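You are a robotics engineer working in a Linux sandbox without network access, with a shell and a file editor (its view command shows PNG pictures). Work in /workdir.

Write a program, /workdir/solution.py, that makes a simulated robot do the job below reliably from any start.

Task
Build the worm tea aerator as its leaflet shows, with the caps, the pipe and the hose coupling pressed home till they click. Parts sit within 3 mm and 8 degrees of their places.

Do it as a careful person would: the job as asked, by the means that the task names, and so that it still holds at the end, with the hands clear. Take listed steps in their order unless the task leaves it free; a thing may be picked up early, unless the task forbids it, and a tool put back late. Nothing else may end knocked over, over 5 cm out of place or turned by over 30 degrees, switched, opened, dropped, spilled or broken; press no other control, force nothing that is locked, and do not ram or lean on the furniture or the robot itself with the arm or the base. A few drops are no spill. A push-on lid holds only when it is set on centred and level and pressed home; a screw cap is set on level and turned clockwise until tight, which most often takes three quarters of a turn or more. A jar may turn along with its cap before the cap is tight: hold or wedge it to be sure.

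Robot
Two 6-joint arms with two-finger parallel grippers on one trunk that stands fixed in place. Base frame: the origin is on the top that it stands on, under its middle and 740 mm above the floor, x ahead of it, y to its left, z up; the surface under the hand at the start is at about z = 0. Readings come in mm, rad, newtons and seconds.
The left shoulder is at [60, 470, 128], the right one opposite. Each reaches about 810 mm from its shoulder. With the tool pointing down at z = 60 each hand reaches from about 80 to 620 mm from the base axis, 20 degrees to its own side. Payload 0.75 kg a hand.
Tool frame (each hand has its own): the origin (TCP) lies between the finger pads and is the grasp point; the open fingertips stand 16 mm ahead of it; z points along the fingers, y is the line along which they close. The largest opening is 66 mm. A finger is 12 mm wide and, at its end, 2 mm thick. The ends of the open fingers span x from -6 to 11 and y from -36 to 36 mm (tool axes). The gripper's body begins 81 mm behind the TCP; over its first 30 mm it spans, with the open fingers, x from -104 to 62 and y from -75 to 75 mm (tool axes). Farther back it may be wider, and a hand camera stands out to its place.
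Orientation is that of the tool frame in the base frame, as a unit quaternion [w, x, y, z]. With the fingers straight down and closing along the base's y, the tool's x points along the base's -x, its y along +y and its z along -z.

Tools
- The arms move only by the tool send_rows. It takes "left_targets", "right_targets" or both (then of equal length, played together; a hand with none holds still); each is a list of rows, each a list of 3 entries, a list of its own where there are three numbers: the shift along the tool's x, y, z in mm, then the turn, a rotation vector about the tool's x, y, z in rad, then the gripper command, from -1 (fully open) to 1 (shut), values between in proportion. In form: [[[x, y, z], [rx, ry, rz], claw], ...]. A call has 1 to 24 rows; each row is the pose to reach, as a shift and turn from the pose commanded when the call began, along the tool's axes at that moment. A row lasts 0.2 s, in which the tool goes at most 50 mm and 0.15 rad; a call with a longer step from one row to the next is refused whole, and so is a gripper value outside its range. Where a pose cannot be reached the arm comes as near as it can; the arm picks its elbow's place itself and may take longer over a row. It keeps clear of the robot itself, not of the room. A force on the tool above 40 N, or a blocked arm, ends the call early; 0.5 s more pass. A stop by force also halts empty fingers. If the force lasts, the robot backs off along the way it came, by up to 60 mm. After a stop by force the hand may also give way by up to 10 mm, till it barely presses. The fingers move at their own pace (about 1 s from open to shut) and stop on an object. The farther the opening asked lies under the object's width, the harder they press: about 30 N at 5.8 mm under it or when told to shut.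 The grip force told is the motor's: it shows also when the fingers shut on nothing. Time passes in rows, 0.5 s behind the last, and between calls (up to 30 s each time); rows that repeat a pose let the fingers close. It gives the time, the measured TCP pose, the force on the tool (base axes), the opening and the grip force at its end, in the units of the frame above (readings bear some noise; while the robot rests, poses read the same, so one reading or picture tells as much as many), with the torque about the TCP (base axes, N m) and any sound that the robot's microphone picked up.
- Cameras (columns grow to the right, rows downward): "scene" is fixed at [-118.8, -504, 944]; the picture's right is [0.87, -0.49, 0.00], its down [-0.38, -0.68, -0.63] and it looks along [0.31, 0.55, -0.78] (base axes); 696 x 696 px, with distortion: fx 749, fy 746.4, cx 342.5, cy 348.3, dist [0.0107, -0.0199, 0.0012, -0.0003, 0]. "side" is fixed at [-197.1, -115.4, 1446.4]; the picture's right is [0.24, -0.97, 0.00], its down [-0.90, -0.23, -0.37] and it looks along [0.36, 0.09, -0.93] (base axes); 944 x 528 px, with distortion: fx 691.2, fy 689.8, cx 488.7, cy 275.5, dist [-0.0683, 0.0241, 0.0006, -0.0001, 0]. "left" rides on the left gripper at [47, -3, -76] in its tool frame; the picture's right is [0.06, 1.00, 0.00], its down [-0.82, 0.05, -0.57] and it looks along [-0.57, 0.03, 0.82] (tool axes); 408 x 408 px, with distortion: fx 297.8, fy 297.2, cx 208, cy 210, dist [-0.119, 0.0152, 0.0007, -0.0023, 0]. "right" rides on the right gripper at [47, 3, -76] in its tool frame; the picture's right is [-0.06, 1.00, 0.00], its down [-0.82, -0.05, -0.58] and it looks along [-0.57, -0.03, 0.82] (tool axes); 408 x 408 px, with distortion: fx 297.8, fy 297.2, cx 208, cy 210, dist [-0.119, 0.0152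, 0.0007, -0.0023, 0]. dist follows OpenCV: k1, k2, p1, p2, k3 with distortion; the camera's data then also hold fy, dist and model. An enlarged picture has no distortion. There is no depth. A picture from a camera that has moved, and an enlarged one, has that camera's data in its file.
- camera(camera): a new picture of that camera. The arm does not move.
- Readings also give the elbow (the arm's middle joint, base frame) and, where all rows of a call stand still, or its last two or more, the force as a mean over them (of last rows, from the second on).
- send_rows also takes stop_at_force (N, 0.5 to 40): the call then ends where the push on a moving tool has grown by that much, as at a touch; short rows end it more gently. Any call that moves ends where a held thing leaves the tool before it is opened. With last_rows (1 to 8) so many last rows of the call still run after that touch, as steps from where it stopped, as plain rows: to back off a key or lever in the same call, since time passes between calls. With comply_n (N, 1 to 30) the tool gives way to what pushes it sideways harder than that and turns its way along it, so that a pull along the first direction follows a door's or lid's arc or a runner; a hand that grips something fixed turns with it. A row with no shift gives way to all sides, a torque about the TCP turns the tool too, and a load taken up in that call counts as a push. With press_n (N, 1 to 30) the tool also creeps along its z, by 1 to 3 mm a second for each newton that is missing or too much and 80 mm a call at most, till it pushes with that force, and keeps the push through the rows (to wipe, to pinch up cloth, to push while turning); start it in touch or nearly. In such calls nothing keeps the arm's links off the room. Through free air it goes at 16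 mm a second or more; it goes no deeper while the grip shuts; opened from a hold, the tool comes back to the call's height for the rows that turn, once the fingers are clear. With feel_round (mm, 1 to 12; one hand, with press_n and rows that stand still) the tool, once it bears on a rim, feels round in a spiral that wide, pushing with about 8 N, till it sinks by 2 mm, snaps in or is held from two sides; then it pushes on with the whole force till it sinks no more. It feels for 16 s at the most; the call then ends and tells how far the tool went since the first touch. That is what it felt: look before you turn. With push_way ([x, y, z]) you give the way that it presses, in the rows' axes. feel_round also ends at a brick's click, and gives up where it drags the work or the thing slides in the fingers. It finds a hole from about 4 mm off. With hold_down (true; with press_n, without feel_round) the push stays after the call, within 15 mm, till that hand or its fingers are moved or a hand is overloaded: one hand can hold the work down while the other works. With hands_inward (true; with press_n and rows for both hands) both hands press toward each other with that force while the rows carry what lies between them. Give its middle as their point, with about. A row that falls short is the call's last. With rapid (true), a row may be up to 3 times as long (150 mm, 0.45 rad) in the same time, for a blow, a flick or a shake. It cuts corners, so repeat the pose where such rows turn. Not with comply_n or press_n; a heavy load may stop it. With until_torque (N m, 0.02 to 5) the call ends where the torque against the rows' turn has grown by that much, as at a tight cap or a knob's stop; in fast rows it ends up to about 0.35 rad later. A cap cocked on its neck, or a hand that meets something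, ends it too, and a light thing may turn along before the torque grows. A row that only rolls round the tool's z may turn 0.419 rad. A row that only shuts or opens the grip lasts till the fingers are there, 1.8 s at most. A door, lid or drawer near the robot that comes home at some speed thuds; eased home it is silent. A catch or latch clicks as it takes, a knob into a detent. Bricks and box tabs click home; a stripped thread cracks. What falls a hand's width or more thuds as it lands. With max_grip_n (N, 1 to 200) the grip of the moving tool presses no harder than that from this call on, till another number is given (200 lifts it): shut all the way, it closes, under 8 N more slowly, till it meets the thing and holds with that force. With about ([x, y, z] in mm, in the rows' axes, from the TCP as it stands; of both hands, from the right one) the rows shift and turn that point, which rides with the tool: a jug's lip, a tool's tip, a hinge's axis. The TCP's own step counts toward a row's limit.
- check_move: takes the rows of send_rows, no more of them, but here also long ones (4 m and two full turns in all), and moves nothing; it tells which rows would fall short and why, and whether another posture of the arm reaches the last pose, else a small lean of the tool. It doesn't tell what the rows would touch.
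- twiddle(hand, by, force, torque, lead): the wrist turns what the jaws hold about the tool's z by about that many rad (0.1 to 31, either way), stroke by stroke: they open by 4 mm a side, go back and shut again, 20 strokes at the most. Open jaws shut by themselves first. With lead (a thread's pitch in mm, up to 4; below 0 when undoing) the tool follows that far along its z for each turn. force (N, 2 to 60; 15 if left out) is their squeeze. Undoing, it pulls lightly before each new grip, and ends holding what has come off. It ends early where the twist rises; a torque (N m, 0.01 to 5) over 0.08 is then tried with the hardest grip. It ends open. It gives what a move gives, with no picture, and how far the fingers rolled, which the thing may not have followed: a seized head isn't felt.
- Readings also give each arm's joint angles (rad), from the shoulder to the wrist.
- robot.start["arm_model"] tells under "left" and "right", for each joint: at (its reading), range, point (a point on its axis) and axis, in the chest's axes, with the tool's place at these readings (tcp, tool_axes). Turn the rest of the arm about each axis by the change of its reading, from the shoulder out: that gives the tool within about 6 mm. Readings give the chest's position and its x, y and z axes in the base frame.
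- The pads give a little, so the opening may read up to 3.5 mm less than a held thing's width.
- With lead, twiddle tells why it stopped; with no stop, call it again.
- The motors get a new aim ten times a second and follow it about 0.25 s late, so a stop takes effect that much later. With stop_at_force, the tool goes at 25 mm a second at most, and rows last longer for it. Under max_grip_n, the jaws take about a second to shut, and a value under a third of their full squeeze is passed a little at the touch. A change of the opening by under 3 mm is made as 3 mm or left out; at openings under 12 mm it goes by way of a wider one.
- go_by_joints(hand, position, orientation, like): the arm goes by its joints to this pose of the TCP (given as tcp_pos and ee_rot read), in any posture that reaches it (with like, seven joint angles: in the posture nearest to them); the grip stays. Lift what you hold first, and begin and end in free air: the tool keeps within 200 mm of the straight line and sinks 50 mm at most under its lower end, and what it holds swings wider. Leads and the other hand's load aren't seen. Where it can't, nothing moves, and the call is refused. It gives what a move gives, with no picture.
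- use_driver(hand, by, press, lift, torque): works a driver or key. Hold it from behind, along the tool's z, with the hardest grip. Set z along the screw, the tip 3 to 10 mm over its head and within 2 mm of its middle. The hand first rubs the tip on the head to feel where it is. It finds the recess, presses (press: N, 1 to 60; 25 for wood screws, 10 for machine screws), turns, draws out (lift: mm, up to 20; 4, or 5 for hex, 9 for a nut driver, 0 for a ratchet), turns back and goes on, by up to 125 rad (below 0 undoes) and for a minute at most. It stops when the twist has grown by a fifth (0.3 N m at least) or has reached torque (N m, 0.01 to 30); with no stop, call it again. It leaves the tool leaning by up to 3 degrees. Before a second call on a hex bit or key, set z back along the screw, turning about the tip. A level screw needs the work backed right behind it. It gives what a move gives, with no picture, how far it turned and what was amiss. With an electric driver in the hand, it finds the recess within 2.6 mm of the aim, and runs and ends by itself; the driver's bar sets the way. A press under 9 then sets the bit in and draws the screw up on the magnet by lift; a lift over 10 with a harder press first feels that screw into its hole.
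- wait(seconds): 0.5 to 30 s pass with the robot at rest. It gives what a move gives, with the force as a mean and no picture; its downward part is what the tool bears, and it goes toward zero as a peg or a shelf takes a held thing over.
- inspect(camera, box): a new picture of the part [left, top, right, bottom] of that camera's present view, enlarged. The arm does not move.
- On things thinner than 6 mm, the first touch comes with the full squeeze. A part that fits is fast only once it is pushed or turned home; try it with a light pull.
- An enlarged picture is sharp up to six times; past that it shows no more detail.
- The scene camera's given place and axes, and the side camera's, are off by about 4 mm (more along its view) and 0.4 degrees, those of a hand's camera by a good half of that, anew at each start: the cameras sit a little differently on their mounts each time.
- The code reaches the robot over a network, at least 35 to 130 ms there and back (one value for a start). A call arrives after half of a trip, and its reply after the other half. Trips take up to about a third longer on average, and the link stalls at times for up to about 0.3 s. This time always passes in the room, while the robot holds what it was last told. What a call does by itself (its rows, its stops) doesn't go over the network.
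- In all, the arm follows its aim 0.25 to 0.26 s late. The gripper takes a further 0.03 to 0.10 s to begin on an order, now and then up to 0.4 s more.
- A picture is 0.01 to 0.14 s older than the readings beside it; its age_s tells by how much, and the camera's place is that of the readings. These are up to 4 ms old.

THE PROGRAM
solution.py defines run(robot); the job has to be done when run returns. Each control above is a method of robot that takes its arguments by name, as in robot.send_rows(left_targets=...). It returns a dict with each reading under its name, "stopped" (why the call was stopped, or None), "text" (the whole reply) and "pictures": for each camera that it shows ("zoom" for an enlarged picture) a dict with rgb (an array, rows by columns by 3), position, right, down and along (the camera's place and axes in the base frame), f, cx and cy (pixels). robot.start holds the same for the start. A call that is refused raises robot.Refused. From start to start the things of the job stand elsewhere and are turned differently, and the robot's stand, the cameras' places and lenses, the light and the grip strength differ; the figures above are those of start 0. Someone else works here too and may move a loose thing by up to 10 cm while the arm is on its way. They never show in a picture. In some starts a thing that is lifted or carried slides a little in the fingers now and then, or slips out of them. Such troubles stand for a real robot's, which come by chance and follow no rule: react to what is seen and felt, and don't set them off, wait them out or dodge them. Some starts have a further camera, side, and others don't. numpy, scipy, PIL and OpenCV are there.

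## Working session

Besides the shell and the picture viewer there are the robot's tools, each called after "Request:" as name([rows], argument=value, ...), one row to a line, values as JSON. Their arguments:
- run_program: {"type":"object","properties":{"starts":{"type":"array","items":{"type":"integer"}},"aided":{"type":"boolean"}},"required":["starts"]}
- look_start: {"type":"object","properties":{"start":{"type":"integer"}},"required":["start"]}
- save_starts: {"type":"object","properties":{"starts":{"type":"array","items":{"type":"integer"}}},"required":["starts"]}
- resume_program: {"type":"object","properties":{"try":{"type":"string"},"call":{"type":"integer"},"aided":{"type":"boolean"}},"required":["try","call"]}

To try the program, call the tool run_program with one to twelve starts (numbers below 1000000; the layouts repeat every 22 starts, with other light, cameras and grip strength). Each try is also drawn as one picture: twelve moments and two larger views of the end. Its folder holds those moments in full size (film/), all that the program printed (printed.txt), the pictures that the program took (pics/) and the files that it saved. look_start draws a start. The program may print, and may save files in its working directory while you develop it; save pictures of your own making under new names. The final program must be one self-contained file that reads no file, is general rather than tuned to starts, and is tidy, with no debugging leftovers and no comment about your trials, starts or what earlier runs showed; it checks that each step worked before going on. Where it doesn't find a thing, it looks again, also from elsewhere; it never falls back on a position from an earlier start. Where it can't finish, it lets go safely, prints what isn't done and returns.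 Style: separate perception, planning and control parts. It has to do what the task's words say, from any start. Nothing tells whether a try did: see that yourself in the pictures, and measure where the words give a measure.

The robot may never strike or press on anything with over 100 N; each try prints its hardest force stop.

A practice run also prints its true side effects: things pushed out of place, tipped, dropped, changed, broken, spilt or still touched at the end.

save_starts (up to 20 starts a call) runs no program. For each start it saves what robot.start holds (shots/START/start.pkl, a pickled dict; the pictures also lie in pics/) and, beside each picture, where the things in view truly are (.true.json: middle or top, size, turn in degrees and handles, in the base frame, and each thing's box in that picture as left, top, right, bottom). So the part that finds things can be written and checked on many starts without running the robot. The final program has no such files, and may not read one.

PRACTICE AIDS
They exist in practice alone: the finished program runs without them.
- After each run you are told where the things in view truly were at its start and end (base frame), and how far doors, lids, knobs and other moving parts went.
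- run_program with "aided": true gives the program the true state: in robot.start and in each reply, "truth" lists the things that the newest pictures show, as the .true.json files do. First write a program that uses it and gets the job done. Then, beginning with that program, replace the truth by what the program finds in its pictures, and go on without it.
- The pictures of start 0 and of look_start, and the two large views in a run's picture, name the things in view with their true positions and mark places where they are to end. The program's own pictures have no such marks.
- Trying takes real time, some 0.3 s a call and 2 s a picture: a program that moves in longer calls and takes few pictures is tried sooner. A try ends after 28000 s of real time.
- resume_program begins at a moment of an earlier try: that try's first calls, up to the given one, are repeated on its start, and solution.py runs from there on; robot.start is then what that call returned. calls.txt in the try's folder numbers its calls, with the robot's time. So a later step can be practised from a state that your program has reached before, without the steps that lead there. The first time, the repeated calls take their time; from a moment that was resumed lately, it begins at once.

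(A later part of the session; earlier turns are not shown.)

Request:
run_program(starts=[14,35,4,24,49,53,57,36,37,39,40,41])

```text
start 14: the program ran to its end; ended at 691 s after 378 calls; force stops 0; side effects: none; picture: runs/019_start14/film.png
truly, at the start (base frame, mm): rubber gasket middle [454.0, 357.0, 15.0], turned -116.0 degrees; air stone middle [444.0, 449.0, 32.0], turned 147.0 degrees; rubber gasket middle [403.0, 196.0, 6.0], turned -125.0 degrees; air stone middle [495.0, 423.0, 23.0], turned 69.0 degrees; rubber gasket middle [498.0, 239.0, 6.0], turned -165.0 degrees; air stone middle [376.0, 409.0, 32.0], turned -139.0 degrees; rubber gasket middle [371.0, 279.0, 15.0], turned 77.0 degrees; air stone middle [430.0, 247.0, 32.0], turned -90.0 degrees; spacer collar middle [347.0, -118.0, 20.0], turned -94.0 degrees; mesh basket middle [424.0, -228.0, 49.0], turned -87.0 degrees; basket lid middle [247.0, -280.0, 15.0], turned -43.0 degrees; stone cap middle [296.0, 326.0, 18.0], turned 115.0 degrees; stone cap middle [260.0, 479.0, 9.0], turned 173.0 degrees; stone cap middle [248.0, 393.0, 12.0], turned 76.0 degrees; stone cap middle [302.0, 230.0, 18.0], turned 56.0 degrees; air pipe middle [426.0, -278.0, 92.0], turned -90.0 degrees
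truly, at the end (base frame, mm): rubber gasket middle [454.0, 357.0, 15.0], turned -116.0 degrees; air stone middle [444.0, 449.0, 32.0], turned 147.0 degrees; rubber gasket middle [403.0, 196.0, 6.0], turned -125.0 degrees; air stone middle [495.0, 423.0, 23.0], turned 69.0 degrees; rubber gasket middle [498.0, 239.0, 6.0], turned -165.0 degrees; air stone middle [376.0, 409.0, 32.0], turned -139.0 degrees; rubber gasket middle [371.0, 279.0, 15.0], turned 77.0 degrees; air stone middle [430.0, 247.0, 32.0], turned -90.0 degrees; spacer collar middle [374.0, 60.0, 56.0], turned -127.0 degrees; mesh basket middle [375.0, 61.0, 107.0], turned 28.0 degrees; basket lid middle [375.0, 60.0, 157.0], turned -105.0 degrees; stone cap middle [296.0, 326.0, 18.0], turned 115.0 degrees; stone cap middle [260.0, 479.0, 9.0], turned 173.0 degrees; stone cap middle [248.0, 393.0, 12.0], turned 76.0 degrees; stone cap middle [302.0, 230.0, 18.0], turned 56.0 degrees; air pipe middle [375.0, 60.0, 110.0], turned -58.0 degrees
Stopped: the base is not where it was.
Not in place or not clicked home: gasket, gasket, gasket, gasket, stone, stone, stone, stone, cap, cap, cap, cap, coupling.

start 35: the program ran to its end; ended at 1024 s after 546 calls; force stops 0; side effects: none; picture: runs/019_start35/film.png
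truly, at the start (base frame, mm): rubber gasket middle [428.0, 362.0, 15.0], turned 159.0 degrees; air stone middle [470.0, 438.0, 23.0], turned 52.0 degrees; rubber gasket middle [365.0, 196.0, 15.0], turned 163.0 degrees; air stone middle [424.0, 291.0, 32.0], turned 127.0 degrees; rubber gasket middle [508.0, 278.0, 6.0], turned 96.0 degrees; air stone middle [506.0, 342.0, 23.0], turned -37.0 degrees; rubber gasket middle [500.0, 168.0, 6.0], turned -137.0 degrees; air stone middle [352.0, 449.0, 23.0], turned 169.0 degrees; spacer collar middle [267.0, -171.0, 16.0], turned -142.0 degrees; mesh basket middle [484.0, -263.0, 45.0], turned -25.0 degrees; basket lid middle [360.0, -316.0, 19.0], turned -10.0 degrees; stone cap middle [248.0, 411.0, 9.0], turned 178.0 degrees; stone cap middle [291.0, 238.0, 18.0], turned -56.0 degrees; stone cap middle [318.0, 378.0, 18.0], turned -2.0 degrees; stone cap middle [250.0, 300.0, 9.0], turned 153.0 degrees; air pipe middle [410.0, -383.0, 92.0], turned -94.0 degrees
truly, at the end (base frame, mm): rubber gasket middle [428.0, 362.0, 15.0], turned 159.0 degrees; air stone middle [470.0, 438.0, 23.0], turned 52.0 degrees; rubber gasket middle [365.0, 196.0, 15.0], turned 163.0 degrees; air stone middle [424.0, 291.0, 32.0], turned 127.0 degrees; rubber gasket middle [508.0, 278.0, 6.0], turned 96.0 degrees; air stone middle [506.0, 342.0, 23.0], turned -37.0 degrees; rubber gasket middle [500.0, 168.0, 6.0], turned -137.0 degrees; air stone middle [352.0, 449.0, 23.0], turned 169.0 degrees; spacer collar middle [375.0, 10.0, 56.0], turned 162.0 degrees; mesh basket middle [375.0, 10.0, 103.0], turned -137.0 degrees; basket lid middle [375.0, 10.0, 153.0], turned 66.0 degrees; stone cap middle [248.0, 411.0, 9.0], turned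 178.0 degrees; stone cap middle [291.0, 238.0, 18.0], turned -56.0 degrees; stone cap middle [318.0, 378.0, 18.0], turned -2.0 degrees; stone cap middle [250.0, 300.0, 9.0], turned 153.0 degrees; air pipe middle [375.0, 10.0, 110.0], turned -43.0 degrees
Not in place or not clicked home: gasket, gasket, gasket, gasket, stone, stone, stone, stone, cap, cap, cap, cap.

start 4: the program ran to its end; ended at 1168 s after 516 calls; force stops 0; side effects: none; picture: runs/019_start4/film.png
truly, at the start (base frame, mm): rubber gasket middle [393.0, 440.0, 6.0], turned 49.0 degrees; air stone middle [309.0, 439.0, 23.0], turned -33.0 degrees; rubber gasket middle [344.0, 301.0, 15.0], turned -172.0 degrees; air stone middle [407.0, 299.0, 23.0], turned -71.0 degrees; rubber gasket middle [326.0, 164.0, 13.0], turned 138.0 degrees; air stone middle [397.0, 145.0, 23.0], turned 102.0 degrees; rubber gasket middle [268.0, 361.0, 15.0], turned 131.0 degrees; air stone middle [343.0, 235.0, 32.0], turned -131.0 degrees; spacer collar middle [268.0, -330.0, 20.0], turned 42.0 degrees; mesh basket middle [352.0, -198.0, 49.0], turned -87.0 degrees; basket lid middle [154.0, -276.0, 16.0], turned 35.0 degrees; stone cap middle [155.0, 301.0, 13.0], turned 179.0 degrees; stone cap middle [145.0, 205.0, 9.0], turned -179.0 degrees; stone cap middle [209.0, 229.0, 18.0], turned -13.0 degrees; stone cap middle [216.0, 341.0, 18.0], turned -41.0 degrees; air pipe middle [317.0, -358.0, 92.0], turned -99.0 degrees
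truly, at the end (base frame, mm): rubber gasket middle [393.0, 440.0, 6.0], turned 49.0 degrees; air stone middle [309.0, 439.0, 23.0], turned -33.0 degrees; rubber gasket middle [344.0, 301.0, 15.0], turned -172.0 degrees; air stone middle [407.0, 299.0, 23.0], turned -71.0 degrees; rubber gasket middle [326.0, 164.0, 13.0], turned 138.0 degrees; air stone middle [397.0, 145.0, 23.0], turned 102.0 degrees; rubber gasket middle [268.0, 361.0, 15.0], turned 131.0 degrees; air stone middle [343.0, 235.0, 32.0], turned -131.0 degrees; spacer collar middle [268.0, -330.0, 20.0], turned 42.0 degrees; mesh basket middle [79.0, -180.0, 40.0], turned -46.0 degrees; basket lid middle [154.0, -276.0, 16.0], turned 35.0 degrees; stone cap middle [155.0, 301.0, 13.0], turned 179.0 degrees; stone cap middle [145.0, 205.0, 9.0], turned -179.0 degrees; stone cap middle [209.0, 229.0, 18.0], turned -13.0 degrees; stone cap middle [216.0, 341.0, 18.0], turned -41.0 degrees; air pipe middle [376.0, -142.0, 8.0], turned 38.0 degrees
Stopped: no pipe can be taken.
Not in place or not clicked home: gasket, gasket, gasket, gasket, stone, stone, stone, stone, cap, cap, cap, cap, pipe, collar, basket, lid, coupling.

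start 24: the program ran to its end; ended at 931 s after 566 calls; force stops 0; side effects: none; picture: runs/019_start24/film.png
truly, at the start (base frame, mm): rubber gasket middle [454.0, 200.0, 6.0], turned 165.0 degrees; air stone middle [322.0, 315.0, 32.0], turned 117.0 degrees; rubber gasket middle [322.0, 397.0, 6.0], turned 145.0 degrees; air stone middle [350.0, 239.0, 32.0], turned -4.0 degrees; rubber gasket middle [321.0, 185.0, 15.0], turned 4.0 degrees; air stone middle [432.0, 379.0, 23.0], turned 29.0 degrees; rubber gasket middle [437.0, 112.0, 6.0], turned -24.0 degrees; air stone middle [403.0, 227.0, 32.0], turned -84.0 degrees; spacer collar middle [281.0, -287.0, 20.0], turned 21.0 degrees; mesh basket middle [346.0, -205.0, 49.0], turned -167.0 degrees; basket lid middle [209.0, -333.0, 16.0], turned 158.0 degrees; stone cap middle [274.0, 312.0, 18.0], turned -172.0 degrees; stone cap middle [225.0, 255.0, 18.0], turned 163.0 degrees; stone cap middle [269.0, 393.0, 9.0], turned -160.0 degrees; stone cap middle [171.0, 145.0, 9.0], turned -85.0 degrees; air pipe middle [382.0, -390.0, 92.0], turned -91.0 degrees
truly, at the end (base frame, mm): rubber gasket middle [274.0, -89.0, 33.0], turned 114.0 degrees; air stone middle [275.0, 10.0, 62.0], turned 82.0 degrees; rubber gasket middle [375.0, 10.0, 33.0], turned 106.0 degrees; air stone middle [274.0, -89.0, 62.0], turned -5.0 degrees; rubber gasket middle [275.0, 10.0, 33.0], turned 31.0 degrees; air stone middle [375.0, 9.0, 62.0], turned -13.0 degrees; rubber gasket middle [374.0, -90.0, 33.0], turned -72.0 degrees; air stone middle [374.0, -90.0, 62.0], turned -19.0 degrees; spacer collar middle [325.0, -40.0, 56.0], turned -13.0 degrees; mesh basket middle [325.0, -39.0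, 107.0], turned -137.0 degrees; basket lid middle [325.0, -40.0, 157.0], turned 66.0 degrees; stone cap middle [274.0, -89.0, 93.0], turned -160.0 degrees; stone cap middle [374.0, -90.0, 93.0], turned 108.0 degrees; stone cap middle [375.0, 10.0, 93.0], turned 150.0 degrees; stone cap middle [275.0, 11.0, 93.0], turned -98.0 degrees; air pipe middle [324.0, -40.0, 110.0], turned -46.0 degrees
The aerator is built.

start 49: the program ran to its end; ended at 950 s after 564 calls; force stops 0; side effects: none; picture: runs/019_start49/film.png
truly, at the start (base frame, mm): rubber gasket middle [356.0, 328.0, 15.0], turned 44.0 degrees; air stone middle [446.0, 318.0, 23.0], turned 87.0 degrees; rubber gasket middle [342.0, 266.0, 15.0], turned -123.0 degrees; air stone middle [426.0, 392.0, 23.0], turned 52.0 degrees; rubber gasket middle [438.0, 172.0, 6.0], turned 9.0 degrees; air stone middle [408.0, 241.0, 32.0], turned 60.0 degrees; rubber gasket middle [304.0, 387.0, 6.0], turned 9.0 degrees; air stone middle [349.0, 153.0, 32.0], turned 28.0 degrees; spacer collar middle [412.0, -462.0, 16.0], turned -7.0 degrees; mesh basket middle [443.0, -293.0, 40.0], turned -169.0 degrees; basket lid middle [201.0, -202.0, 15.0], turned 1.0 degrees; stone cap middle [215.0, 392.0, 9.0], turned 108.0 degrees; stone cap middle [197.0, 252.0, 9.0], turned 33.0 degrees; stone cap middle [266.0, 312.0, 18.0], turned 16.0 degrees; stone cap middle [424.0, 86.0, 9.0], turned -11.0 degrees; air pipe middle [369.0, -413.0, 92.0], turned -87.0 degrees
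truly, at the end (base frame, mm): rubber gasket middle [375.0, 10.0, 33.0], turned 14.0 degrees; air stone middle [375.0, 10.0, 62.0], turned 50.0 degrees; rubber gasket middle [375.0, -90.0, 33.0], turned 167.0 degrees; air stone middle [275.0, -89.0, 62.0], turned 24.0 degrees; rubber gasket middle [275.0, -89.0, 33.0], turned -58.0 degrees; air stone middle [375.0, -90.0, 62.0], turned -16.0 degrees; rubber gasket middle [275.0, 10.0, 33.0], turned -23.0 degrees; air stone middle [275.0, 11.0, 62.0], turned -61.0 degrees; spacer collar middle [325.0, -40.0, 56.0], turned 89.0 degrees; mesh basket middle [325.0, -40.0, 107.0], turned -121.0 degrees; basket lid middle [325.0, -39.0, 157.0], turned -18.0 degrees; stone cap middle [275.0, 10.0, 93.0], turned -50.0 degrees; stone cap middle [375.0, 10.0, 93.0], turned 5.0 degrees; stone cap middle [275.0, -90.0, 93.0], turned 30.0 degrees; stone cap middle [375.0, -90.0, 93.0], turned 3.0 degrees; air pipe middle [325.0, -40.0, 110.0], turned -39.0 degrees
The aerator is built.

start 53: the program ran to its end; ended at 965 s after 526 calls; force stops 0; side effects: none; picture: runs/019_start53/film.png
truly, at the start (base frame, mm): rubber gasket middle [505.0, 165.0, 6.0], turned -154.0 degrees; air stone middle [390.0, 228.0, 32.0], turned -107.0 degrees; rubber gasket middle [431.0, 110.0, 11.0], turned 48.0 degrees; air stone middle [375.0, 299.0, 32.0], turned -54.0 degrees; rubber gasket middle [336.0, 183.0, 15.0], turned -2.0 degrees; air stone middle [447.0, 186.0, 32.0], turned 27.0 degrees; rubber gasket middle [372.0, 99.0, 6.0], turned 47.0 degrees; air stone middle [507.0, 329.0, 23.0], turned -60.0 degrees; spacer collar middle [247.0, -204.0, 11.0], turned 149.0 degrees; mesh basket middle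 [482.0, -308.0, 46.0], turned -58.0 degrees; basket lid middle [279.0, -316.0, 19.0], turned -11.0 degrees; stone cap middle [254.0, 378.0, 9.0], turned 87.0 degrees; stone cap middle [288.0, 91.0, 9.0], turned 177.0 degrees; stone cap middle [281.0, 332.0, 18.0], turned 82.0 degrees; stone cap middle [254.0, 254.0, 13.0], turned -110.0 degrees; air pipe middle [425.0, -395.0, 92.0], turned -90.0 degrees
truly, at the end (base frame, mm): rubber gasket middle [425.0, 10.0, 33.0], turned 173.0 degrees; air stone middle [325.0, -89.0, 62.0], turned -91.0 degrees; rubber gasket middle [425.0, -89.0, 33.0], turned 56.0 degrees; air stone middle [325.0, 11.0, 62.0], turned -86.0 degrees; rubber gasket middle [325.0, 11.0, 33.0], turned -16.0 degrees; air stone middle [425.0, 10.0, 62.0], turned 12.0 degrees; rubber gasket middle [325.0, -90.0, 33.0], turned 93.0 degrees; air stone middle [425.0, -90.0, 62.0], turned 171.0 degrees; spacer collar middle [375.0, -40.0, 56.0], turned -141.0 degrees; mesh basket middle [375.0, -40.0, 107.0], turned -51.0 degrees; basket lid middle [375.0, -40.0, 157.0], turned 52.0 degrees; stone cap middle [425.0, 10.0, 93.0], turned 137.0 degrees; stone cap middle [425.0, -90.0, 93.0], turned -175.0 degrees; stone cap middle [325.0, -90.0, 93.0], turned 4.0 degrees; stone cap middle [325.0, 10.0, 93.0], turned -174.0 degrees; air pipe middle [375.0, -40.0, 110.0], turned -48.0 degrees
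The aerator is built.

start 57: the program ran to its end; ended at 958 s after 552 calls; force stops 0; side effects: none; picture: runs/019_start57/film.png
truly, at the start (base frame, mm): rubber gasket middle [428.0, 362.0, 15.0], turned 159.0 degrees; air stone middle [470.0, 438.0, 23.0], turned 52.0 degrees; rubber gasket middle [365.0, 196.0, 15.0], turned 163.0 degrees; air stone middle [424.0, 291.0, 32.0], turned 127.0 degrees; rubber gasket middle [508.0, 278.0, 6.0], turned 96.0 degrees; air stone middle [506.0, 342.0, 23.0], turned -37.0 degrees; rubber gasket middle [500.0, 168.0, 6.0], turned -137.0 degrees; air stone middle [352.0, 449.0, 23.0], turned 169.0 degrees; spacer collar middle [267.0, -171.0, 16.0], turned -142.0 degrees; mesh basket middle [484.0, -263.0, 45.0], turned -25.0 degrees; basket lid middle [360.0, -316.0, 19.0], turned -10.0 degrees; stone cap middle [248.0, 411.0, 9.0], turned 178.0 degrees; stone cap middle [291.0, 238.0, 18.0], turned -56.0 degrees; stone cap middle [318.0, 378.0, 18.0], turned -2.0 degrees; stone cap middle [250.0, 300.0, 9.0], turned 153.0 degrees; air pipe middle [410.0, -383.0, 92.0], turned -94.0 degrees
truly, at the end (base frame, mm): rubber gasket middle [325.0, 60.0, 33.0], turned 164.0 degrees; air stone middle [425.0, 61.0, 62.0], turned 8.0 degrees; rubber gasket middle [325.0, -40.0, 33.0], turned 167.0 degrees; air stone middle [325.0, -41.0, 62.0], turned 122.0 degrees; rubber gasket middle [425.0, 61.0, 33.0], turned 101.0 degrees; air stone middle [425.0, -39.0, 62.0], turned -31.0 degrees; rubber gasket middle [425.0, -40.0, 33.0], turned 171.0 degrees; air stone middle [325.0, 60.0, 62.0], turned 116.0 degrees; spacer collar middle [375.0, 11.0, 56.0], turned 177.0 degrees; mesh basket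 middle [375.0, 10.0, 107.0], turned 22.0 degrees; basket lid middle [375.0, 10.0, 157.0], turned 66.0 degrees; stone cap middle [325.0, 60.0, 93.0], turned 93.0 degrees; stone cap middle [425.0, -39.0, 93.0], turned -24.0 degrees; stone cap middle [425.0, 61.0, 93.0], turned -31.0 degrees; stone cap middle [325.0, -40.0, 93.0], turned 88.0 degrees; air pipe middle [375.0, 10.0, 110.0], turned -51.0 degrees
The aerator is built.

start 36: the program ran to its end; ended at 1255 s after 665 calls; force stops 0; side effects: none; picture: runs/019_start36/film.png
truly, at the start (base frame, mm): rubber gasket middle [454.0, 357.0, 15.0], turned -116.0 degrees; air stone middle [444.0, 449.0, 32.0], turned 147.0 degrees; rubber gasket middle [403.0, 196.0, 6.0], turned -125.0 degrees; air stone middle [495.0, 423.0, 23.0], turned 69.0 degrees; rubber gasket middle [498.0, 239.0, 6.0], turned -165.0 degrees; air stone middle [376.0, 409.0, 32.0], turned -139.0 degrees; rubber gasket middle [371.0, 279.0, 15.0], turned 77.0 degrees; air stone middle [430.0, 247.0, 32.0], turned -90.0 degrees; spacer collar middle [347.0, -118.0, 20.0], turned -94.0 degrees; mesh basket middle [424.0, -228.0, 49.0], turned -87.0 degrees; basket lid middle [247.0, -280.0, 15.0], turned -43.0 degrees; stone cap middle [296.0, 326.0, 18.0], turned 115.0 degrees; stone cap middle [260.0, 479.0, 9.0], turned 173.0 degrees; stone cap middle [248.0, 393.0, 12.0], turned 76.0 degrees; stone cap middle [302.0, 230.0, 18.0], turned 56.0 degrees; air pipe middle [426.0, -278.0, 92.0], turned -90.0 degrees
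truly, at the end (base frame, mm): rubber gasket middle [325.0, 110.0, 33.0], turned -155.0 degrees; air stone middle [426.0, 110.0, 62.0], turned 91.0 degrees; rubber gasket middle [425.0, 110.0, 33.0], turned -71.0 degrees; air stone middle [326.0, 110.0, 62.0], turned 22.0 degrees; rubber gasket middle [425.0, 10.0, 33.0], turned 156.0 degrees; air stone middle [325.0, 10.0, 62.0], turned 171.0 degrees; rubber gasket middle [325.0, 10.0, 33.0], turned 64.0 degrees; air stone middle [425.0, 10.0, 62.0], turned -111.0 degrees; spacer collar middle [375.0, 60.0, 56.0], turned -112.0 degrees; mesh basket middle [173.0, -120.0, 40.0], turned 11.0 degrees; basket lid middle [247.0, -280.0, 15.0], turned -43.0 degrees; stone cap middle [325.0, 10.0, 93.0], turned 102.0 degrees; stone cap middle [425.0, 110.0, 93.0], turned 142.0 degrees; stone cap middle [325.0, 110.0, 93.0], turned -95.0 degrees; stone cap middle [425.0, 10.0, 93.0], turned 94.0 degrees; air pipe middle [375.0, 60.0, 110.0], turned -60.0 degrees
Stopped: the base is not where it was.
Not in place or not clicked home: basket, lid, coupling.

start 37: the program ran to its end; ended at 961 s after 584 calls; force stops 0; side effects: none; picture: runs/019_start37/film.png
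truly, at the start (base frame, mm): rubber gasket middle [374.0, 62.0, 12.0], turned -171.0 degrees; air stone middle [311.0, 343.0, 14.0], turned 179.0 degrees; rubber gasket middle [450.0, 347.0, 6.0], turned 25.0 degrees; air stone middle [458.0, 272.0, 23.0], turned -132.0 degrees; rubber gasket middle [434.0, 202.0, 6.0], turned -67.0 degrees; air stone middle [450.0, 131.0, 14.0], turned -88.0 degrees; rubber gasket middle [288.0, 153.0, 15.0], turned 47.0 degrees; air stone middle [372.0, 354.0, 23.0], turned -30.0 degrees; spacer collar middle [273.0, -314.0, 20.0], turned -99.0 degrees; mesh basket middle [376.0, -342.0, 49.0], turned 43.0 degrees; basket lid middle [215.0, -411.0, 19.0], turned 74.0 degrees; stone cap middle [276.0, 74.0, 18.0], turned -60.0 degrees; stone cap middle [229.0, 42.0, 9.0], turned 118.0 degrees; stone cap middle [228.0, 195.0, 18.0], turned 44.0 degrees; stone cap middle [173.0, 123.0, 9.0], turned 69.0 degrees; air pipe middle [369.0, -441.0, 92.0], turned -79.0 degrees
truly, at the end (base frame, mm): rubber gasket middle [274.0, -140.0, 33.0], turned -171.0 degrees; air stone middle [375.0, -140.0, 62.0], turned -137.0 degrees; rubber gasket middle [275.0, -40.0, 33.0], turned -54.0 degrees; air stone middle [275.0, -139.0, 62.0], turned 95.0 degrees; rubber gasket middle [375.0, -40.0, 33.0], turned -104.0 degrees; air stone middle [275.0, -41.0, 62.0], turned -37.0 degrees; rubber gasket middle [375.0, -139.0, 33.0], turned 37.0 degrees; air stone middle [374.0, -39.0, 62.0], turned -24.0 degrees; spacer collar middle [325.0, -90.0, 56.0], turned -35.0 degrees; mesh basket middle [325.0, -89.0, 107.0], turned 105.0 degrees; basket lid middle [324.0, -90.0, 157.0], turned -25.0 degrees; stone cap middle [375.0, -140.0, 93.0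], turned -81.0 degrees; stone cap middle [275.0, -140.0, 93.0], turned 103.0 degrees; stone cap middle [375.0, -40.0, 93.0], turned 89.0 degrees; stone cap middle [275.0, -40.0, 93.0], turned -34.0 degrees; air pipe middle [325.0, -90.0, 110.0], turned -28.0 degrees
The aerator is built.

start 39: the program ran to its end; ended at 946 s after 529 calls; force stops 0; side effects: none; picture: runs/019_start39/film.png
truly, at the start (base frame, mm): rubber gasket middle [353.0, 173.0, 15.0], turned 3.0 degrees; air stone middle [461.0, 439.0, 23.0], turned 75.0 degrees; rubber gasket middle [397.0, 376.0, 15.0], turned 26.0 degrees; air stone middle [401.0, 199.0, 32.0], turned -107.0 degrees; rubber gasket middle [502.0, 263.0, 6.0], turned -144.0 degrees; air stone middle [397.0, 441.0, 23.0], turned -130.0 degrees; rubber gasket middle [503.0, 151.0, 6.0], turned -138.0 degrees; air stone middle [488.0, 383.0, 23.0], turned -36.0 degrees; spacer collar middle [418.0, -126.0, 11.0], turned -139.0 degrees; mesh basket middle [377.0, -306.0, 49.0], turned 167.0 degrees; basket lid middle [246.0, -318.0, 19.0], turned -107.0 degrees; stone cap middle [249.0, 343.0, 9.0], turned 23.0 degrees; stone cap middle [256.0, 147.0, 9.0], turned 112.0 degrees; stone cap middle [246.0, 413.0, 9.0], turned 124.0 degrees; stone cap middle [307.0, 151.0, 9.0], turned 127.0 degrees; air pipe middle [408.0, -365.0, 92.0], turned -84.0 degrees
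truly, at the end (base frame, mm): rubber gasket middle [325.0, 60.0, 33.0], turned -84.0 degrees; air stone middle [325.0, -39.0, 62.0], turned -14.0 degrees; rubber gasket middle [425.0, 60.0, 33.0], turned 8.0 degrees; air stone middle [425.0, -40.0, 62.0], turned -167.0 degrees; rubber gasket middle [325.0, -40.0, 33.0], turned 179.0 degrees; air stone middle [325.0, 60.0, 62.0], turned 179.0 degrees; rubber gasket middle [425.0, -40.0, 33.0], turned 171.0 degrees; air stone middle [425.0, 60.0, 62.0], turned -73.0 degrees; spacer collar middle [375.0, 11.0, 56.0], turned -79.0 degrees; mesh basket middle [374.0, 10.0, 107.0], turned 152.0 degrees; basket lid middle [374.0, 10.0, 157.0], turned -45.0 degrees; stone cap middle [425.0, 60.0, 93.0], turned -7.0 degrees; stone cap middle [425.0, -40.0, 93.0], turned 104.0 degrees; stone cap middle [325.0, 60.0, 93.0], turned 113.0 degrees; stone cap middle [325.0, -40.0, 93.0], turned 147.0 degrees; air pipe middle [375.0, 10.0, 110.0], turned -44.0 degrees
The aerator is built.

start 40: the program ran to its end; ended at 1228 s after 723 calls; force stops 0; side effects: none; picture: runs/019_start40/film.png
truly, at the start (base frame, mm): rubber gasket middle [455.0, 327.0, 6.0], turned -91.0 degrees; air stone middle [394.0, 86.0, 14.0], turned -1.0 degrees; rubber gasket middle [455.0, 256.0, 6.0], turned 125.0 degrees; air stone middle [292.0, 291.0, 32.0], turned 7.0 degrees; rubber gasket middle [297.0, 401.0, 6.0], turned 91.0 degrees; air stone middle [283.0, 157.0, 32.0], turned -8.0 degrees; rubber gasket middle [396.0, 383.0, 6.0], turned 172.0 degrees; air stone middle [454.0, 100.0, 23.0], turned -150.0 degrees; spacer collar middle [201.0, -224.0, 20.0], turned 147.0 degrees; mesh basket middle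 [376.0, -326.0, 49.0], turned 73.0 degrees; basket lid middle [232.0, -345.0, 19.0], turned -98.0 degrees; stone cap middle [169.0, 209.0, 9.0], turned -151.0 degrees; stone cap middle [207.0, 147.0, 14.0], turned 2.0 degrees; stone cap middle [229.0, 393.0, 9.0], turned 28.0 degrees; stone cap middle [234.0, 91.0, 9.0], turned -139.0 degrees; air pipe middle [331.0, -430.0, 92.0], turned -98.0 degrees
truly, at the end (base frame, mm): rubber gasket middle [274.0, -90.0, 33.0], turned -111.0 degrees; air stone middle [275.0, 10.0, 62.0], turned 161.0 degrees; rubber gasket middle [374.0, -91.0, 33.0], turned 134.0 degrees; air stone middle [375.0, 10.0, 62.0], turned -11.0 degrees; rubber gasket middle [375.0, 9.0, 33.0], turned 51.0 degrees; air stone middle [375.0, -91.0, 62.0], turned -28.0 degrees; rubber gasket middle [275.0, 10.0, 33.0], turned 152.0 degrees; air stone middle [274.0, -90.0, 62.0], turned -174.0 degrees; spacer collar middle [325.0, -39.0, 56.0], turned -167.0 degrees; mesh basket middle [325.0, -40.0, 107.0], turned 135.0 degrees; basket lid middle [325.0, -40.0, 157.0], turned -75.0 degrees; stone cap middle [375.0, 10.0, 93.0], turned -67.0 degrees; stone cap middle [275.0, 10.0, 93.0], turned 117.0 degrees; stone cap middle [275.0, -90.0, 93.0], turned 87.0 degrees; stone cap middle [375.0, -90.0, 93.0], turned -160.0 degrees; air pipe middle [325.0, -40.0, 110.0], turned -47.0 degrees
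The aerator is built.

start 41: the program ran to its end; ended at 946 s after 518 calls; force stops 0; side effects: none; picture: runs/019_start41/film.png
truly, at the start (base frame, mm): rubber gasket middle [507.0, 445.0, 6.0], turned 21.0 degrees; air stone middle [454.0, 242.0, 32.0], turned -89.0 degrees; rubber gasket middle [365.0, 321.0, 15.0], turned -90.0 degrees; air stone middle [377.0, 440.0, 14.0], turned -2.0 degrees; rubber gasket middle [333.0, 263.0, 15.0], turned -21.0 degrees; air stone middle [512.0, 295.0, 14.0], turned -95.0 degrees; rubber gasket middle [482.0, 393.0, 6.0], turned -100.0 degrees; air stone middle [502.0, 196.0, 14.0], turned 92.0 degrees; spacer collar middle [293.0, -408.0, 11.0], turned -129.0 degrees; mesh basket middle [390.0, -241.0, 49.0], turned -116.0 degrees; basket lid middle [315.0, -154.0, 19.0], turned 16.0 degrees; stone cap middle [327.0, 365.0, 18.0], turned -173.0 degrees; stone cap middle [251.0, 358.0, 9.0], turned 133.0 degrees; stone cap middle [249.0, 231.0, 9.0], turned -78.0 degrees; stone cap middle [263.0, 141.0, 9.0], turned -32.0 degrees; air pipe middle [419.0, -336.0, 92.0], turned -88.0 degrees
truly, at the end (base frame, mm): rubber gasket middle [425.0, -40.0, 33.0], turned -75.0 degrees; air stone middle [425.0, -40.0, 62.0], turned -69.0 degrees; rubber gasket middle [325.0, 60.0, 33.0], turned -122.0 degrees; air stone middle [325.0, -40.0, 62.0], turned 176.0 degrees; rubber gasket middle [425.0, 60.0, 33.0], turned -33.0 degrees; air stone middle [325.0, 60.0, 62.0], turned 137.0 degrees; rubber gasket middle [325.0, -40.0, 33.0], turned 178.0 degrees; air stone middle [425.0, 60.0, 62.0], turned -34.0 degrees; spacer collar middle [375.0, 10.0, 56.0], turned -14.0 degrees; mesh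 basket middle [375.0, 11.0, 107.0], turned -49.0 degrees; basket lid middle [375.0, 11.0, 157.0], turned 28.0 degrees; stone cap middle [325.0, -40.0, 93.0], turned -168.0 degrees; stone cap middle [425.0, 60.0, 93.0], turned 85.0 degrees; stone cap middle [325.0, 60.0, 93.0], turned -128.0 degrees; stone cap middle [425.0, -40.0, 93.0], turned -39.0 degrees; air pipe middle [375.0, 10.0, 110.0], turned -50.0 degrees
The aerator is built.
```

```bash
cd /workdir && python3 st.py 019 2>&1 | cut -c1-200 | head -60; awk '/take basket/{f=1} f' runs/019_start36/trace.txt | grep -v check_move | cut -c1-170 | head -60
```

```text
019_start14/ 280.6 v45 basket held 0.57 175 [-2.23 -0.61 1.34 -0.22 0.51 0.26]
019_start14/ 443.6 v62 coupling held 0.73 96 [-1.41 -0.02 1.16 0.17 6.99 -0.22]
019_start35/ 309.5 v48 basket held 0.61 180 [-2.39 -0.49 1.56 -0.02 3.32 0.08]
019_start35/ 454.0 v68 coupling held 0.74 104 [-0.58 0.22 0.05 0.48 6.29 -0.59]
019_start35/ 718.5 v101 coupling held 0.67 102 [-2.35 0.02 2.32 0.15 17.48 -0.39]
019_start35/ 785.4 v110 coupling held 0.72 109 [-0.97 0.11 0.82 0.34 7.62 -0.47]
019_start35/ 869.3 v122 coupling held 0.69 102 [-1.04 0.04 0.94 -0.01 6.51 0.02]
019_start36/ 129.3 v29 gasket held 0.61 119 [ 1.11 -0.1 -2.7 -0.26 3.25 0.1 ]
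019_start36/ 806.8 v113 basket held 0.49 186 [-0.01 0.07 -0.02 -0.1 0.02 0.09]
019_start36/ 810.8 v114 basket held 0.57 144 [-2.83 0.13 -5.24 0.31 -1.66 -0.27]
019_start36/ 818.3 v116 basket held 0.51 149 [ 3.72 0.37 2.77 0.83 -1.99 -0.65]
019_start36/ 821.9 v117 basket held 0.55 179 [-0.44 -0.11 2.76 -0.57 1.95 0.46]
019_start36/ 831.8 v119 basket held 0.56 145 [-3.19 -0.05 -5.08 -0.38 0.17 0.29]
019_start36/ 842.3 v121 basket held 0.49 141 [ 0.11 -0.01 -0.49 0.02 -0.27 -0.03]
019_start36/ 845.8 v122 basket held 0.52 156 [ 3.68 -0.47 3.04 -0.66 -1.86 0.52]
019_start36/ 850.9 v123 basket held 0.56 135 [-2.93 0.11 -3.93 0.13 -0.56 -0.09]
019_start36/ 858.4 v125 basket held 0.51 154 [ 3.81 -0.02 2.6 0.14 -2.23 -0.06]
019_start36/ 861.3 v126 basket held 0.62 185 [-0.9 -0.18 3.25 0.03 3.3 0.11]
019_start36/ 873.1 v129 basket held 0.54 147 [-3.27 -0.08 -5.02 -0.31 0.3 0.23]
019_start36/ 878.6 v130 basket held 0.47 134 [-2.15 0.26 -3.59 0.15 -1.81 -0.12]
019_start36/ 882.9 v131 basket held 0.52 187 [ 5.42 -0.25 8.75 -0.02 2.01 0.01]
019_start36/ 892.3 v133 basket held 0.55 145 [-3.27 -0.11 -5.16 -0.33 0.24 0.27]
019_start36/ 899.0 v135 basket held 0.59 155 [ 3.5 0.26 3.05 0.7 -1.51 -0.42]
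019_start36/ 908.1 v137 basket held 0.48 179 [-0.82 0.26 2.04 -0.61 1.06 0.32]
019_start36/ 1008.8 v159 basket held 0.52 148 [-3.27 -0.07 -4.94 -0.3 0.24 0.23]
019_start36/ 1014.3 v160 basket held 0.48 131 [-2.23 0.14 -4.12 0.13 -1.78 -0.11]
019_start36/ 1019.4 v161 basket held 0.44 135 [ 1.64 -0.39 -0.57 0.79 2.55 -0.63]
019_start36/ 1022.8 v162 basket held 0.48 145 [ 0.78 0.3 3.86 -0.7 -1.41 0.54]
019_start36/ 1035.3 v165 basket held 0.49 156 [ 3.7 0.02 2.9 0.16 -1.84 -0.09]
019_start36/ 1039.0 v166 basket held 0.53 144 [-3.12 0.26 -3.02 0.21 0. -0.12]
019_start36/ 1042.8 v167 basket held 0.46 165 [ 2.42 -0.17 3.36 0.17 2.3 -0.14]
019_start36/ 1070.4 v173 basket held 0.53 149 [-3.24 -0.04 -4.96 -0.32 0.14 0.26]
019_start36/ 1077.1 v175 basket held 0.57 159 [ 3.24 0.27 3.66 0.59 -0.47 -0.45]
019_start36/ 1100.6 v180 basket held 0.52 149 [-3.29 -0.12 -5.01 -0.3 0.28 0.24]
019_start36/ 1106.3 v181 basket held 0.50 169 [ 2.92 0.03 3.5 0.15 0.8 -0.08]
019_start36/ 1119.6 v184 basket held 0.50 151 [-4.37 -0.09 -4.14 -0.26 -0.24 0.19]
019_start36/ 1135.2 v187 basket held 0.47 145 [ 0.5 -0.13 -0.28 -0.22 -1.19 0.17]
019_start36/ 1149.2 v190 basket held 0.51 165 [ 2.72 -0.17 4.3 -0.21 1.72 0.24]
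019_start36/ 1173.4 v196 basket held 0.49 161 [ 0.73 0.36 -0.77 0.35 -2.02 -0.16]
019_start36/ 1204.7 v203 basket held 0.53 147 [-3.14 0.05 -5.24 -0.23 -0.27 0.16]
019_start36/ 1211.9 v205 basket held 0.48 141 [ 4.09 -0.15 2.17 -0.16 -2.97 0.15]
019_start36/ 1215.7 v206 basket held 0.64 172 [-1.1 -0.05 3.64 0.26 4.11 -0.16]
019_start37/ 186.1 v35 gasket held 0.85 121 [ 0.42 -0.03 -1.03 0.36 5.69 -0.36]
019_start40/ 134.9 v30 gasket held 0.92 115 [ 2.11 -0.02 2.37 -0.28 3.75 0.18]
019_start40/ 370.9 v61 stone held 0.97 129 [ 1.42 0. 3.7 0.04 -0.46 -0.02]
019_start40/ 1159.6 v157 coupling held 0.53 117 [-1.97 -0.49 3.18 -0.08 2.63 0.12]
019_start49/ 353.7 v60 stone held 0.34 139 [ 5.3 0.19 11.06 -0.98 7.74 0.57]
019_start49/ 364.4 v61 stone held 0.45 153 [11.26 0.6 5.02 -1.05 29.08 1.38]
019_start49/ 377.5 v62 stone held 0.94 109 [ 4.31 0.26 -2.96 -0.08 13.93 0.09]
019_start53/ 244.8 v44 gasket held 0.82 114 [ 0.22 -0.02 -0.37 0.2 4.64 -0.09]
019_start53/ 814.5 v115 basket held 0.51 173 [-1.66 -0.46 1.44 -2.16 7.36 1.41]
019_start57/ 206.4 v39 gasket held 0.78 116 [ 0.44 0.07 -0.47 -0.47 7.34 0.26]
019_start57/ 217.8 v40 gasket held 0.80 117 [ 0.23 0.01 -0.37 -0.61 7.4 0.43]
019_start57/ 929.8 v132 coupling held 0.76 114 [-2.25 -0.16 -1.7 0.74 -0.63 -0.73]
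check basket 11 mean [ 0.69 -0.76] sd [0.1  1.46] min 0.49
check cap 36 mean [0.82 0.29] sd [0.02 0.48] min 0.77
check collar 11 mean [0.83 0.16] sd [0.03 0.47] min 0.79
check coupling 29 mean [0.77 4.08] sd [0.04 2.19] min 0.65
check gasket 36 mean [0.9  0.75] sd [0.01 0.41] min 0.86
check lid 10 mean [ 0.82 -0.41] sd [0.04 0.83] min 0.75
 769.9 c410 v109 take basket [ 428.7  -227.13   53.11] [0.01 0.01 1.  ] right lean 38.00 cost 0.64 
 786.2 c416 v111    follow 0.56 0.57 0.56 397 [ 0.2  -1.15  0.74]
 786.2 c416 v111    near look [ 0.2  -1.15  2.4 ] 0.00 lean 38.00
 790.6 c418 v111    grasp miss [ 1.19 -0.38  0.9 ]
 792.2 c419 v111    grasp miss [-0.01  0.04  0.09]
 793.8 c420 v111    gap 53.30 squeeze 18.20
 796.2 c421 v111    seating lean 37.92 drop 0.00 q [ 1.03  0.57  1.31  0.    0.61 -0.  ] cost 0.13
 803.7 c424 v112    held 0.51 186 [ 0.83  0.31  0.75 -0.03  1.34  0.06]
 803.7 c424 v112    base 0.49 21 [-1.2  -1.52 -0.01 -0.04 -0.06 -0.1 ]
 803.7 c424 v112    over seat [ 0.08  0.78 15.65]
 806.8 c426 v113    held 0.49 186 [-0.01  0.07 -0.02 -0.1   0.02  0.09]
 806.8 c426 v113    base 0.47 18 [-0.25  0.01 -0.09 -0.03 -0.02 -0.03]
 806.8 c426 v113 TROUBLE Lost the base is not where it was
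 810.8 c428 v114    held 0.57 144 [-2.83  0.13 -5.24  0.31 -1.66 -0.27]
 814.6 c430 v115    held 0.58 139 [-0.13  0.23 -0.81 -0.02  0.18  0.01]
 818.3 c432 v116    held 0.51 149 [ 3.72  0.37  2.77  0.83 -1.99 -0.65]
 818.3 c432 v116    seating lean 35.81 drop 0.00 q [ 1.02  0.6   1.24  0.04  0.68 -0.02] cost 0.69
 821.9 c434 v117    held 0.55 179 [-0.44 -0.11  2.76 -0.57  1.95  0.46]
 821.9 c434 v117    base 0.59 17 [ 0.14 -0.36  0.   -0.   -0.   -0.  ]
 821.9 c434 v117 TROUBLE Lost the base is not where it was
 826.0 c436 v118    held 0.59 185 [-0.43 -0.46  0.44 -0.32  1.13  0.3 ]
 831.8 c438 v119    held 0.56 145 [-3.19 -0.05 -5.08 -0.38  0.17  0.29]
 837.3 c440 v120    held 0.51 142 [ 0.33  0.19 -0.6   0.29 -0.79 -0.26]
 837.3 c440 v120    seating lean 38.27 drop 0.00 q [ 1.03  0.57  1.32  0.    0.58 -0.  ] cost 0.15
 842.3 c442 v121    held 0.49 141 [ 0.11 -0.01 -0.49  0.02 -0.27 -0.03]
 842.3 c442 v121    base 0.40 45 [ 0.69  1.23  0.47 -0.11 -0.19 -0.27]
 842.3 c442 v121 TROUBLE Lost the base is not where it was
 845.8 c444 v122    held 0.52 156 [ 3.68 -0.47  3.04 -0.66 -1.86  0.52]
 850.9 c446 v123    held 0.56 135 [-2.93  0.11 -3.93  0.13 -0.56 -0.09]
 854.1 c448 v124    held 0.53 141 [-0.68  0.41  1.22  0.55  2.36 -0.43]
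 858.4 c450 v125    held 0.51 154 [ 3.81 -0.02  2.6   0.14 -2.23 -0.06]
 861.3 c452 v126    held 0.62 185 [-0.9  -0.18  3.25  0.03  3.3   0.11]
 861.3 c452 v126    seating lean 39.01 drop 0.00 q [ 1.03  0.55  1.34  0.01  0.57 -0.  ] cost 0.16
 864.5 c454 v127    held 0.52 181 [ 1.27  0.18 -0.4   0.22  0.33 -0.1 ]
 864.5 c454 v127    base 0.22 3 [ 1.04 -0.51  0.02  0.    0.   -0.01]
 864.5 c454 v127 TROUBLE Lost the base is not where it was
 868.0 c456 v128    held 0.58 186 [-1.21 -0.12  0.37 -0.26 -0.37  0.26]
 873.1 c458 v129    held 0.54 147 [-3.27 -0.08 -5.02 -0.31  0.3   0.23]
 878.6 c460 v130    held 0.47 134 [-2.15  0.26 -3.59  0.15 -1.81 -0.12]
 878.6 c460 v130    seating lean 37.45 drop 0.00 q [ 1.03  0.58  1.31 -0.    0.6   0.  ] cost 0.13
 882.9 c462 v131    held 0.52 187 [ 5.42 -0.25  8.75 -0.02  2.01  0.01]
 882.9 c462 v131    base 0.70 17 [ 1.24  1.47  0.1  -0.    0.    0.  ]
 882.9 c462 v131 TROUBLE Lost the base is not where it was
 887.2 c464 v132    held 0.59 186 [ 0.13  0.07 -0.12  0.21 -0.42 -0.11]
 892.3 c466 v133    held 0.55 145 [-3.27 -0.11 -5.16 -0.33  0.24  0.27]
 895.4 c468 v134    held 0.55 141 [ 0.42  0.23 -0.63  0.3  -1.33 -0.22]
 899.0 c470 v135    held 0.59 155 [ 3.5   0.26  3.05  0.7  -1.51 -0.42]
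 901.9 c472 v136    held 0.58 163 [ 0.06 -0.11  0.42 -0.11  0.14  0.16]
 901.9 c472 v136    seating lean 36.58 drop 0.00 q [ 1.02  0.58  1.27  0.02  0.65 -0.01] cost 0.46
 908.1 c474 v137    held 0.48 179 [-0.82  0.26  2.04 -0.61  1.06  0.32]
 908.1 c474 v137    base 0.58 19 [-1.42  0.56  0.13 -0.06 -0.1  -0.14]
 908.1 c474 v137 TROUBLE Lost the base is not where it was
 911.6 c476 v138    held 0.58 186 [ 0.21 -0.52  0.31  0.02  1.49  0.02]
 916.7 c478 v139    held 0.55 186 [ 0.02 -0.05  0.    0.08  0.11 -0.05]
 922.1 c480 v140    held 0.60 186 [ 0.07 -0.01  0.02  0.03  0.03  0.05]
 922.1 c480 v140    seating lean 39.29 drop 0.00 q [ 1.03  0.55  1.34  0.    0.57 -0.  ] cost 0.17
 927.0 c482 v141    held 0.53 183 [ 0.27  0.23 -0.23  0.24 -0.67 -0.14]
 927.0 c482 v141    base 0.63 11 [ 0.2   1.47  0.19 -0.02 -0.05 -0.05]
 927.0 c482 v141 TROUBLE Lost the base is not where it was
 930.4 c484 v142    held 0.58 185 [-0.22 -0.16  0.22 -0.08  0.58  0.12]
```

```bash
cd /workdir && python3 lg.py 019_start36 112 121 127 114 019_start53 116 019_start57 r121 019_start14 r63 63; awk '/take coupling/{f=1} f' runs/019_start14/trace.txt | grep -v check_move | cut -c1-150 | head -24; grep -h -A1 "held" runs/01[69]_start*/trace.txt | grep " base " | awk '{print $6, $5}' | sort -n | head -70 | tr '\n' ';'
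```

```text
 399.9 c213 v57 take coupling [ 418.87 -336.89   13.11] [-0.79  0.61 -0.  ] right lean 59.00 cost 5.25 
 414.1 c219 v59    follow 0.80 0.82 0.80 116 [0.54 0.51 0.44]
 414.1 c219 v59    near look [0.54 0.51 1.31] 0.08 lean 45.00
 418.2 c221 v59    grasp miss [ 0.64  0.51 -0.2 ]
 418.2 c221 v59    grasp miss [ 0.64  0.51 -0.2 ]
 419.3 c222 v59    gap 24.40 squeeze 28.60
 422.3 c223 v59    seating lean 44.97 drop 0.00 q [ 1.03  0.43  1.27 -0.01  0.65  0.  ] cost 0.33
 429.3 c226 v60    held 0.76 102 [-2.19 -0.51 -0.54  0.2  -1.09 -0.19]
 429.3 c226 v60    base 0.76 151 [ 0.64  0.24 -0.33 -0.06 -0.06 -0.01]
 429.3 c226 v60    over seat [ 0.12  0.83 22.9 ]
 431.4 c228 v61    held 0.73 103 [ 0.06 -0.08 -0.1  -0.   -0.25  0.  ]
 431.4 c228 v61    base 0.84 184 [ 0.31 -0.29  0.08 -0.08 -0.08 -0.01]
 431.4 c228 v61    over seat [-1.01 -0.67  6.38]
 437.9 c232 v61    settled [0.17 0.65 3.12]
 440.1 c233 v61    sunk [ 0.35  1.03 -2.4 ] force [2.7 5.2 6.7] sight [ 0.51  0.78 -0.37]
 441.4 c234 v61    pushed [-0.36 -0.38 -7.55] force [ 2.1  5.  11.6]
 443.6 c235 v61 FAULT ['weak', 'coupling', 0]
 443.6 c236 v62    held 0.73 96 [-1.41 -0.02  1.16  0.17  6.99 -0.22]
 443.6 c236 v62    no click [0.07 0.28 6.18]
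 443.6 c236 v62    down 0.00 [0.07 0.28 6.18] force [-0.1 -0.2  6. ]
 449.8 c240 v63    base 0.79 214 [-1.2  -0.66  0.01 -0.25  0.15 -0.14]
 449.8 c240 v63    check 0.81 0.83 74 [-0.53  0.32  6.17 -0.95 -0.64  0.  ]
 449.8 c240 v63 done coupling False 6.17
 449.8 c240 v63    thumbing left lean 24.00 depth 0.00 cost 1.30
0 0.00;0 0.00;0 0.00;0 0.00;1 0.18;3 0.22;3 0.39;4 0.18;7 0.48;10 0.61;11 0.63;11 0.65;11 0.66;17 0.59;17 0.70;18 0.47;19 0.58;21 0.49;22 0.24;26 0.87;28 0.85;28 0.87;29 0.69;29 0.83;33 0.45;33 0.67;34 0.45;34 0.68;35 0.87;40 0.69;41 0.20;42 0.70;43 0.73;43 0.89;44 0.67;45 0.40;46 0.76;46 0.89;50 0.66;53 0.68;53 0.69;54 0.77;54 0.88;55 0.68;56 0.70;57 0.67;58 0.69;58 0.86;58 0.87;59 0.66;60 0.68;62 0.68;62 0.69;63 0.78;63 0.92;64 0.61;64 0.68;65 0.71;66 0.89;66 0.95;68 0.69;72 0.92;80 0.93;80 0.94;81 0.36;82 0.71;83 0.44;83 0.70;84 0.91;85 0.51;
```

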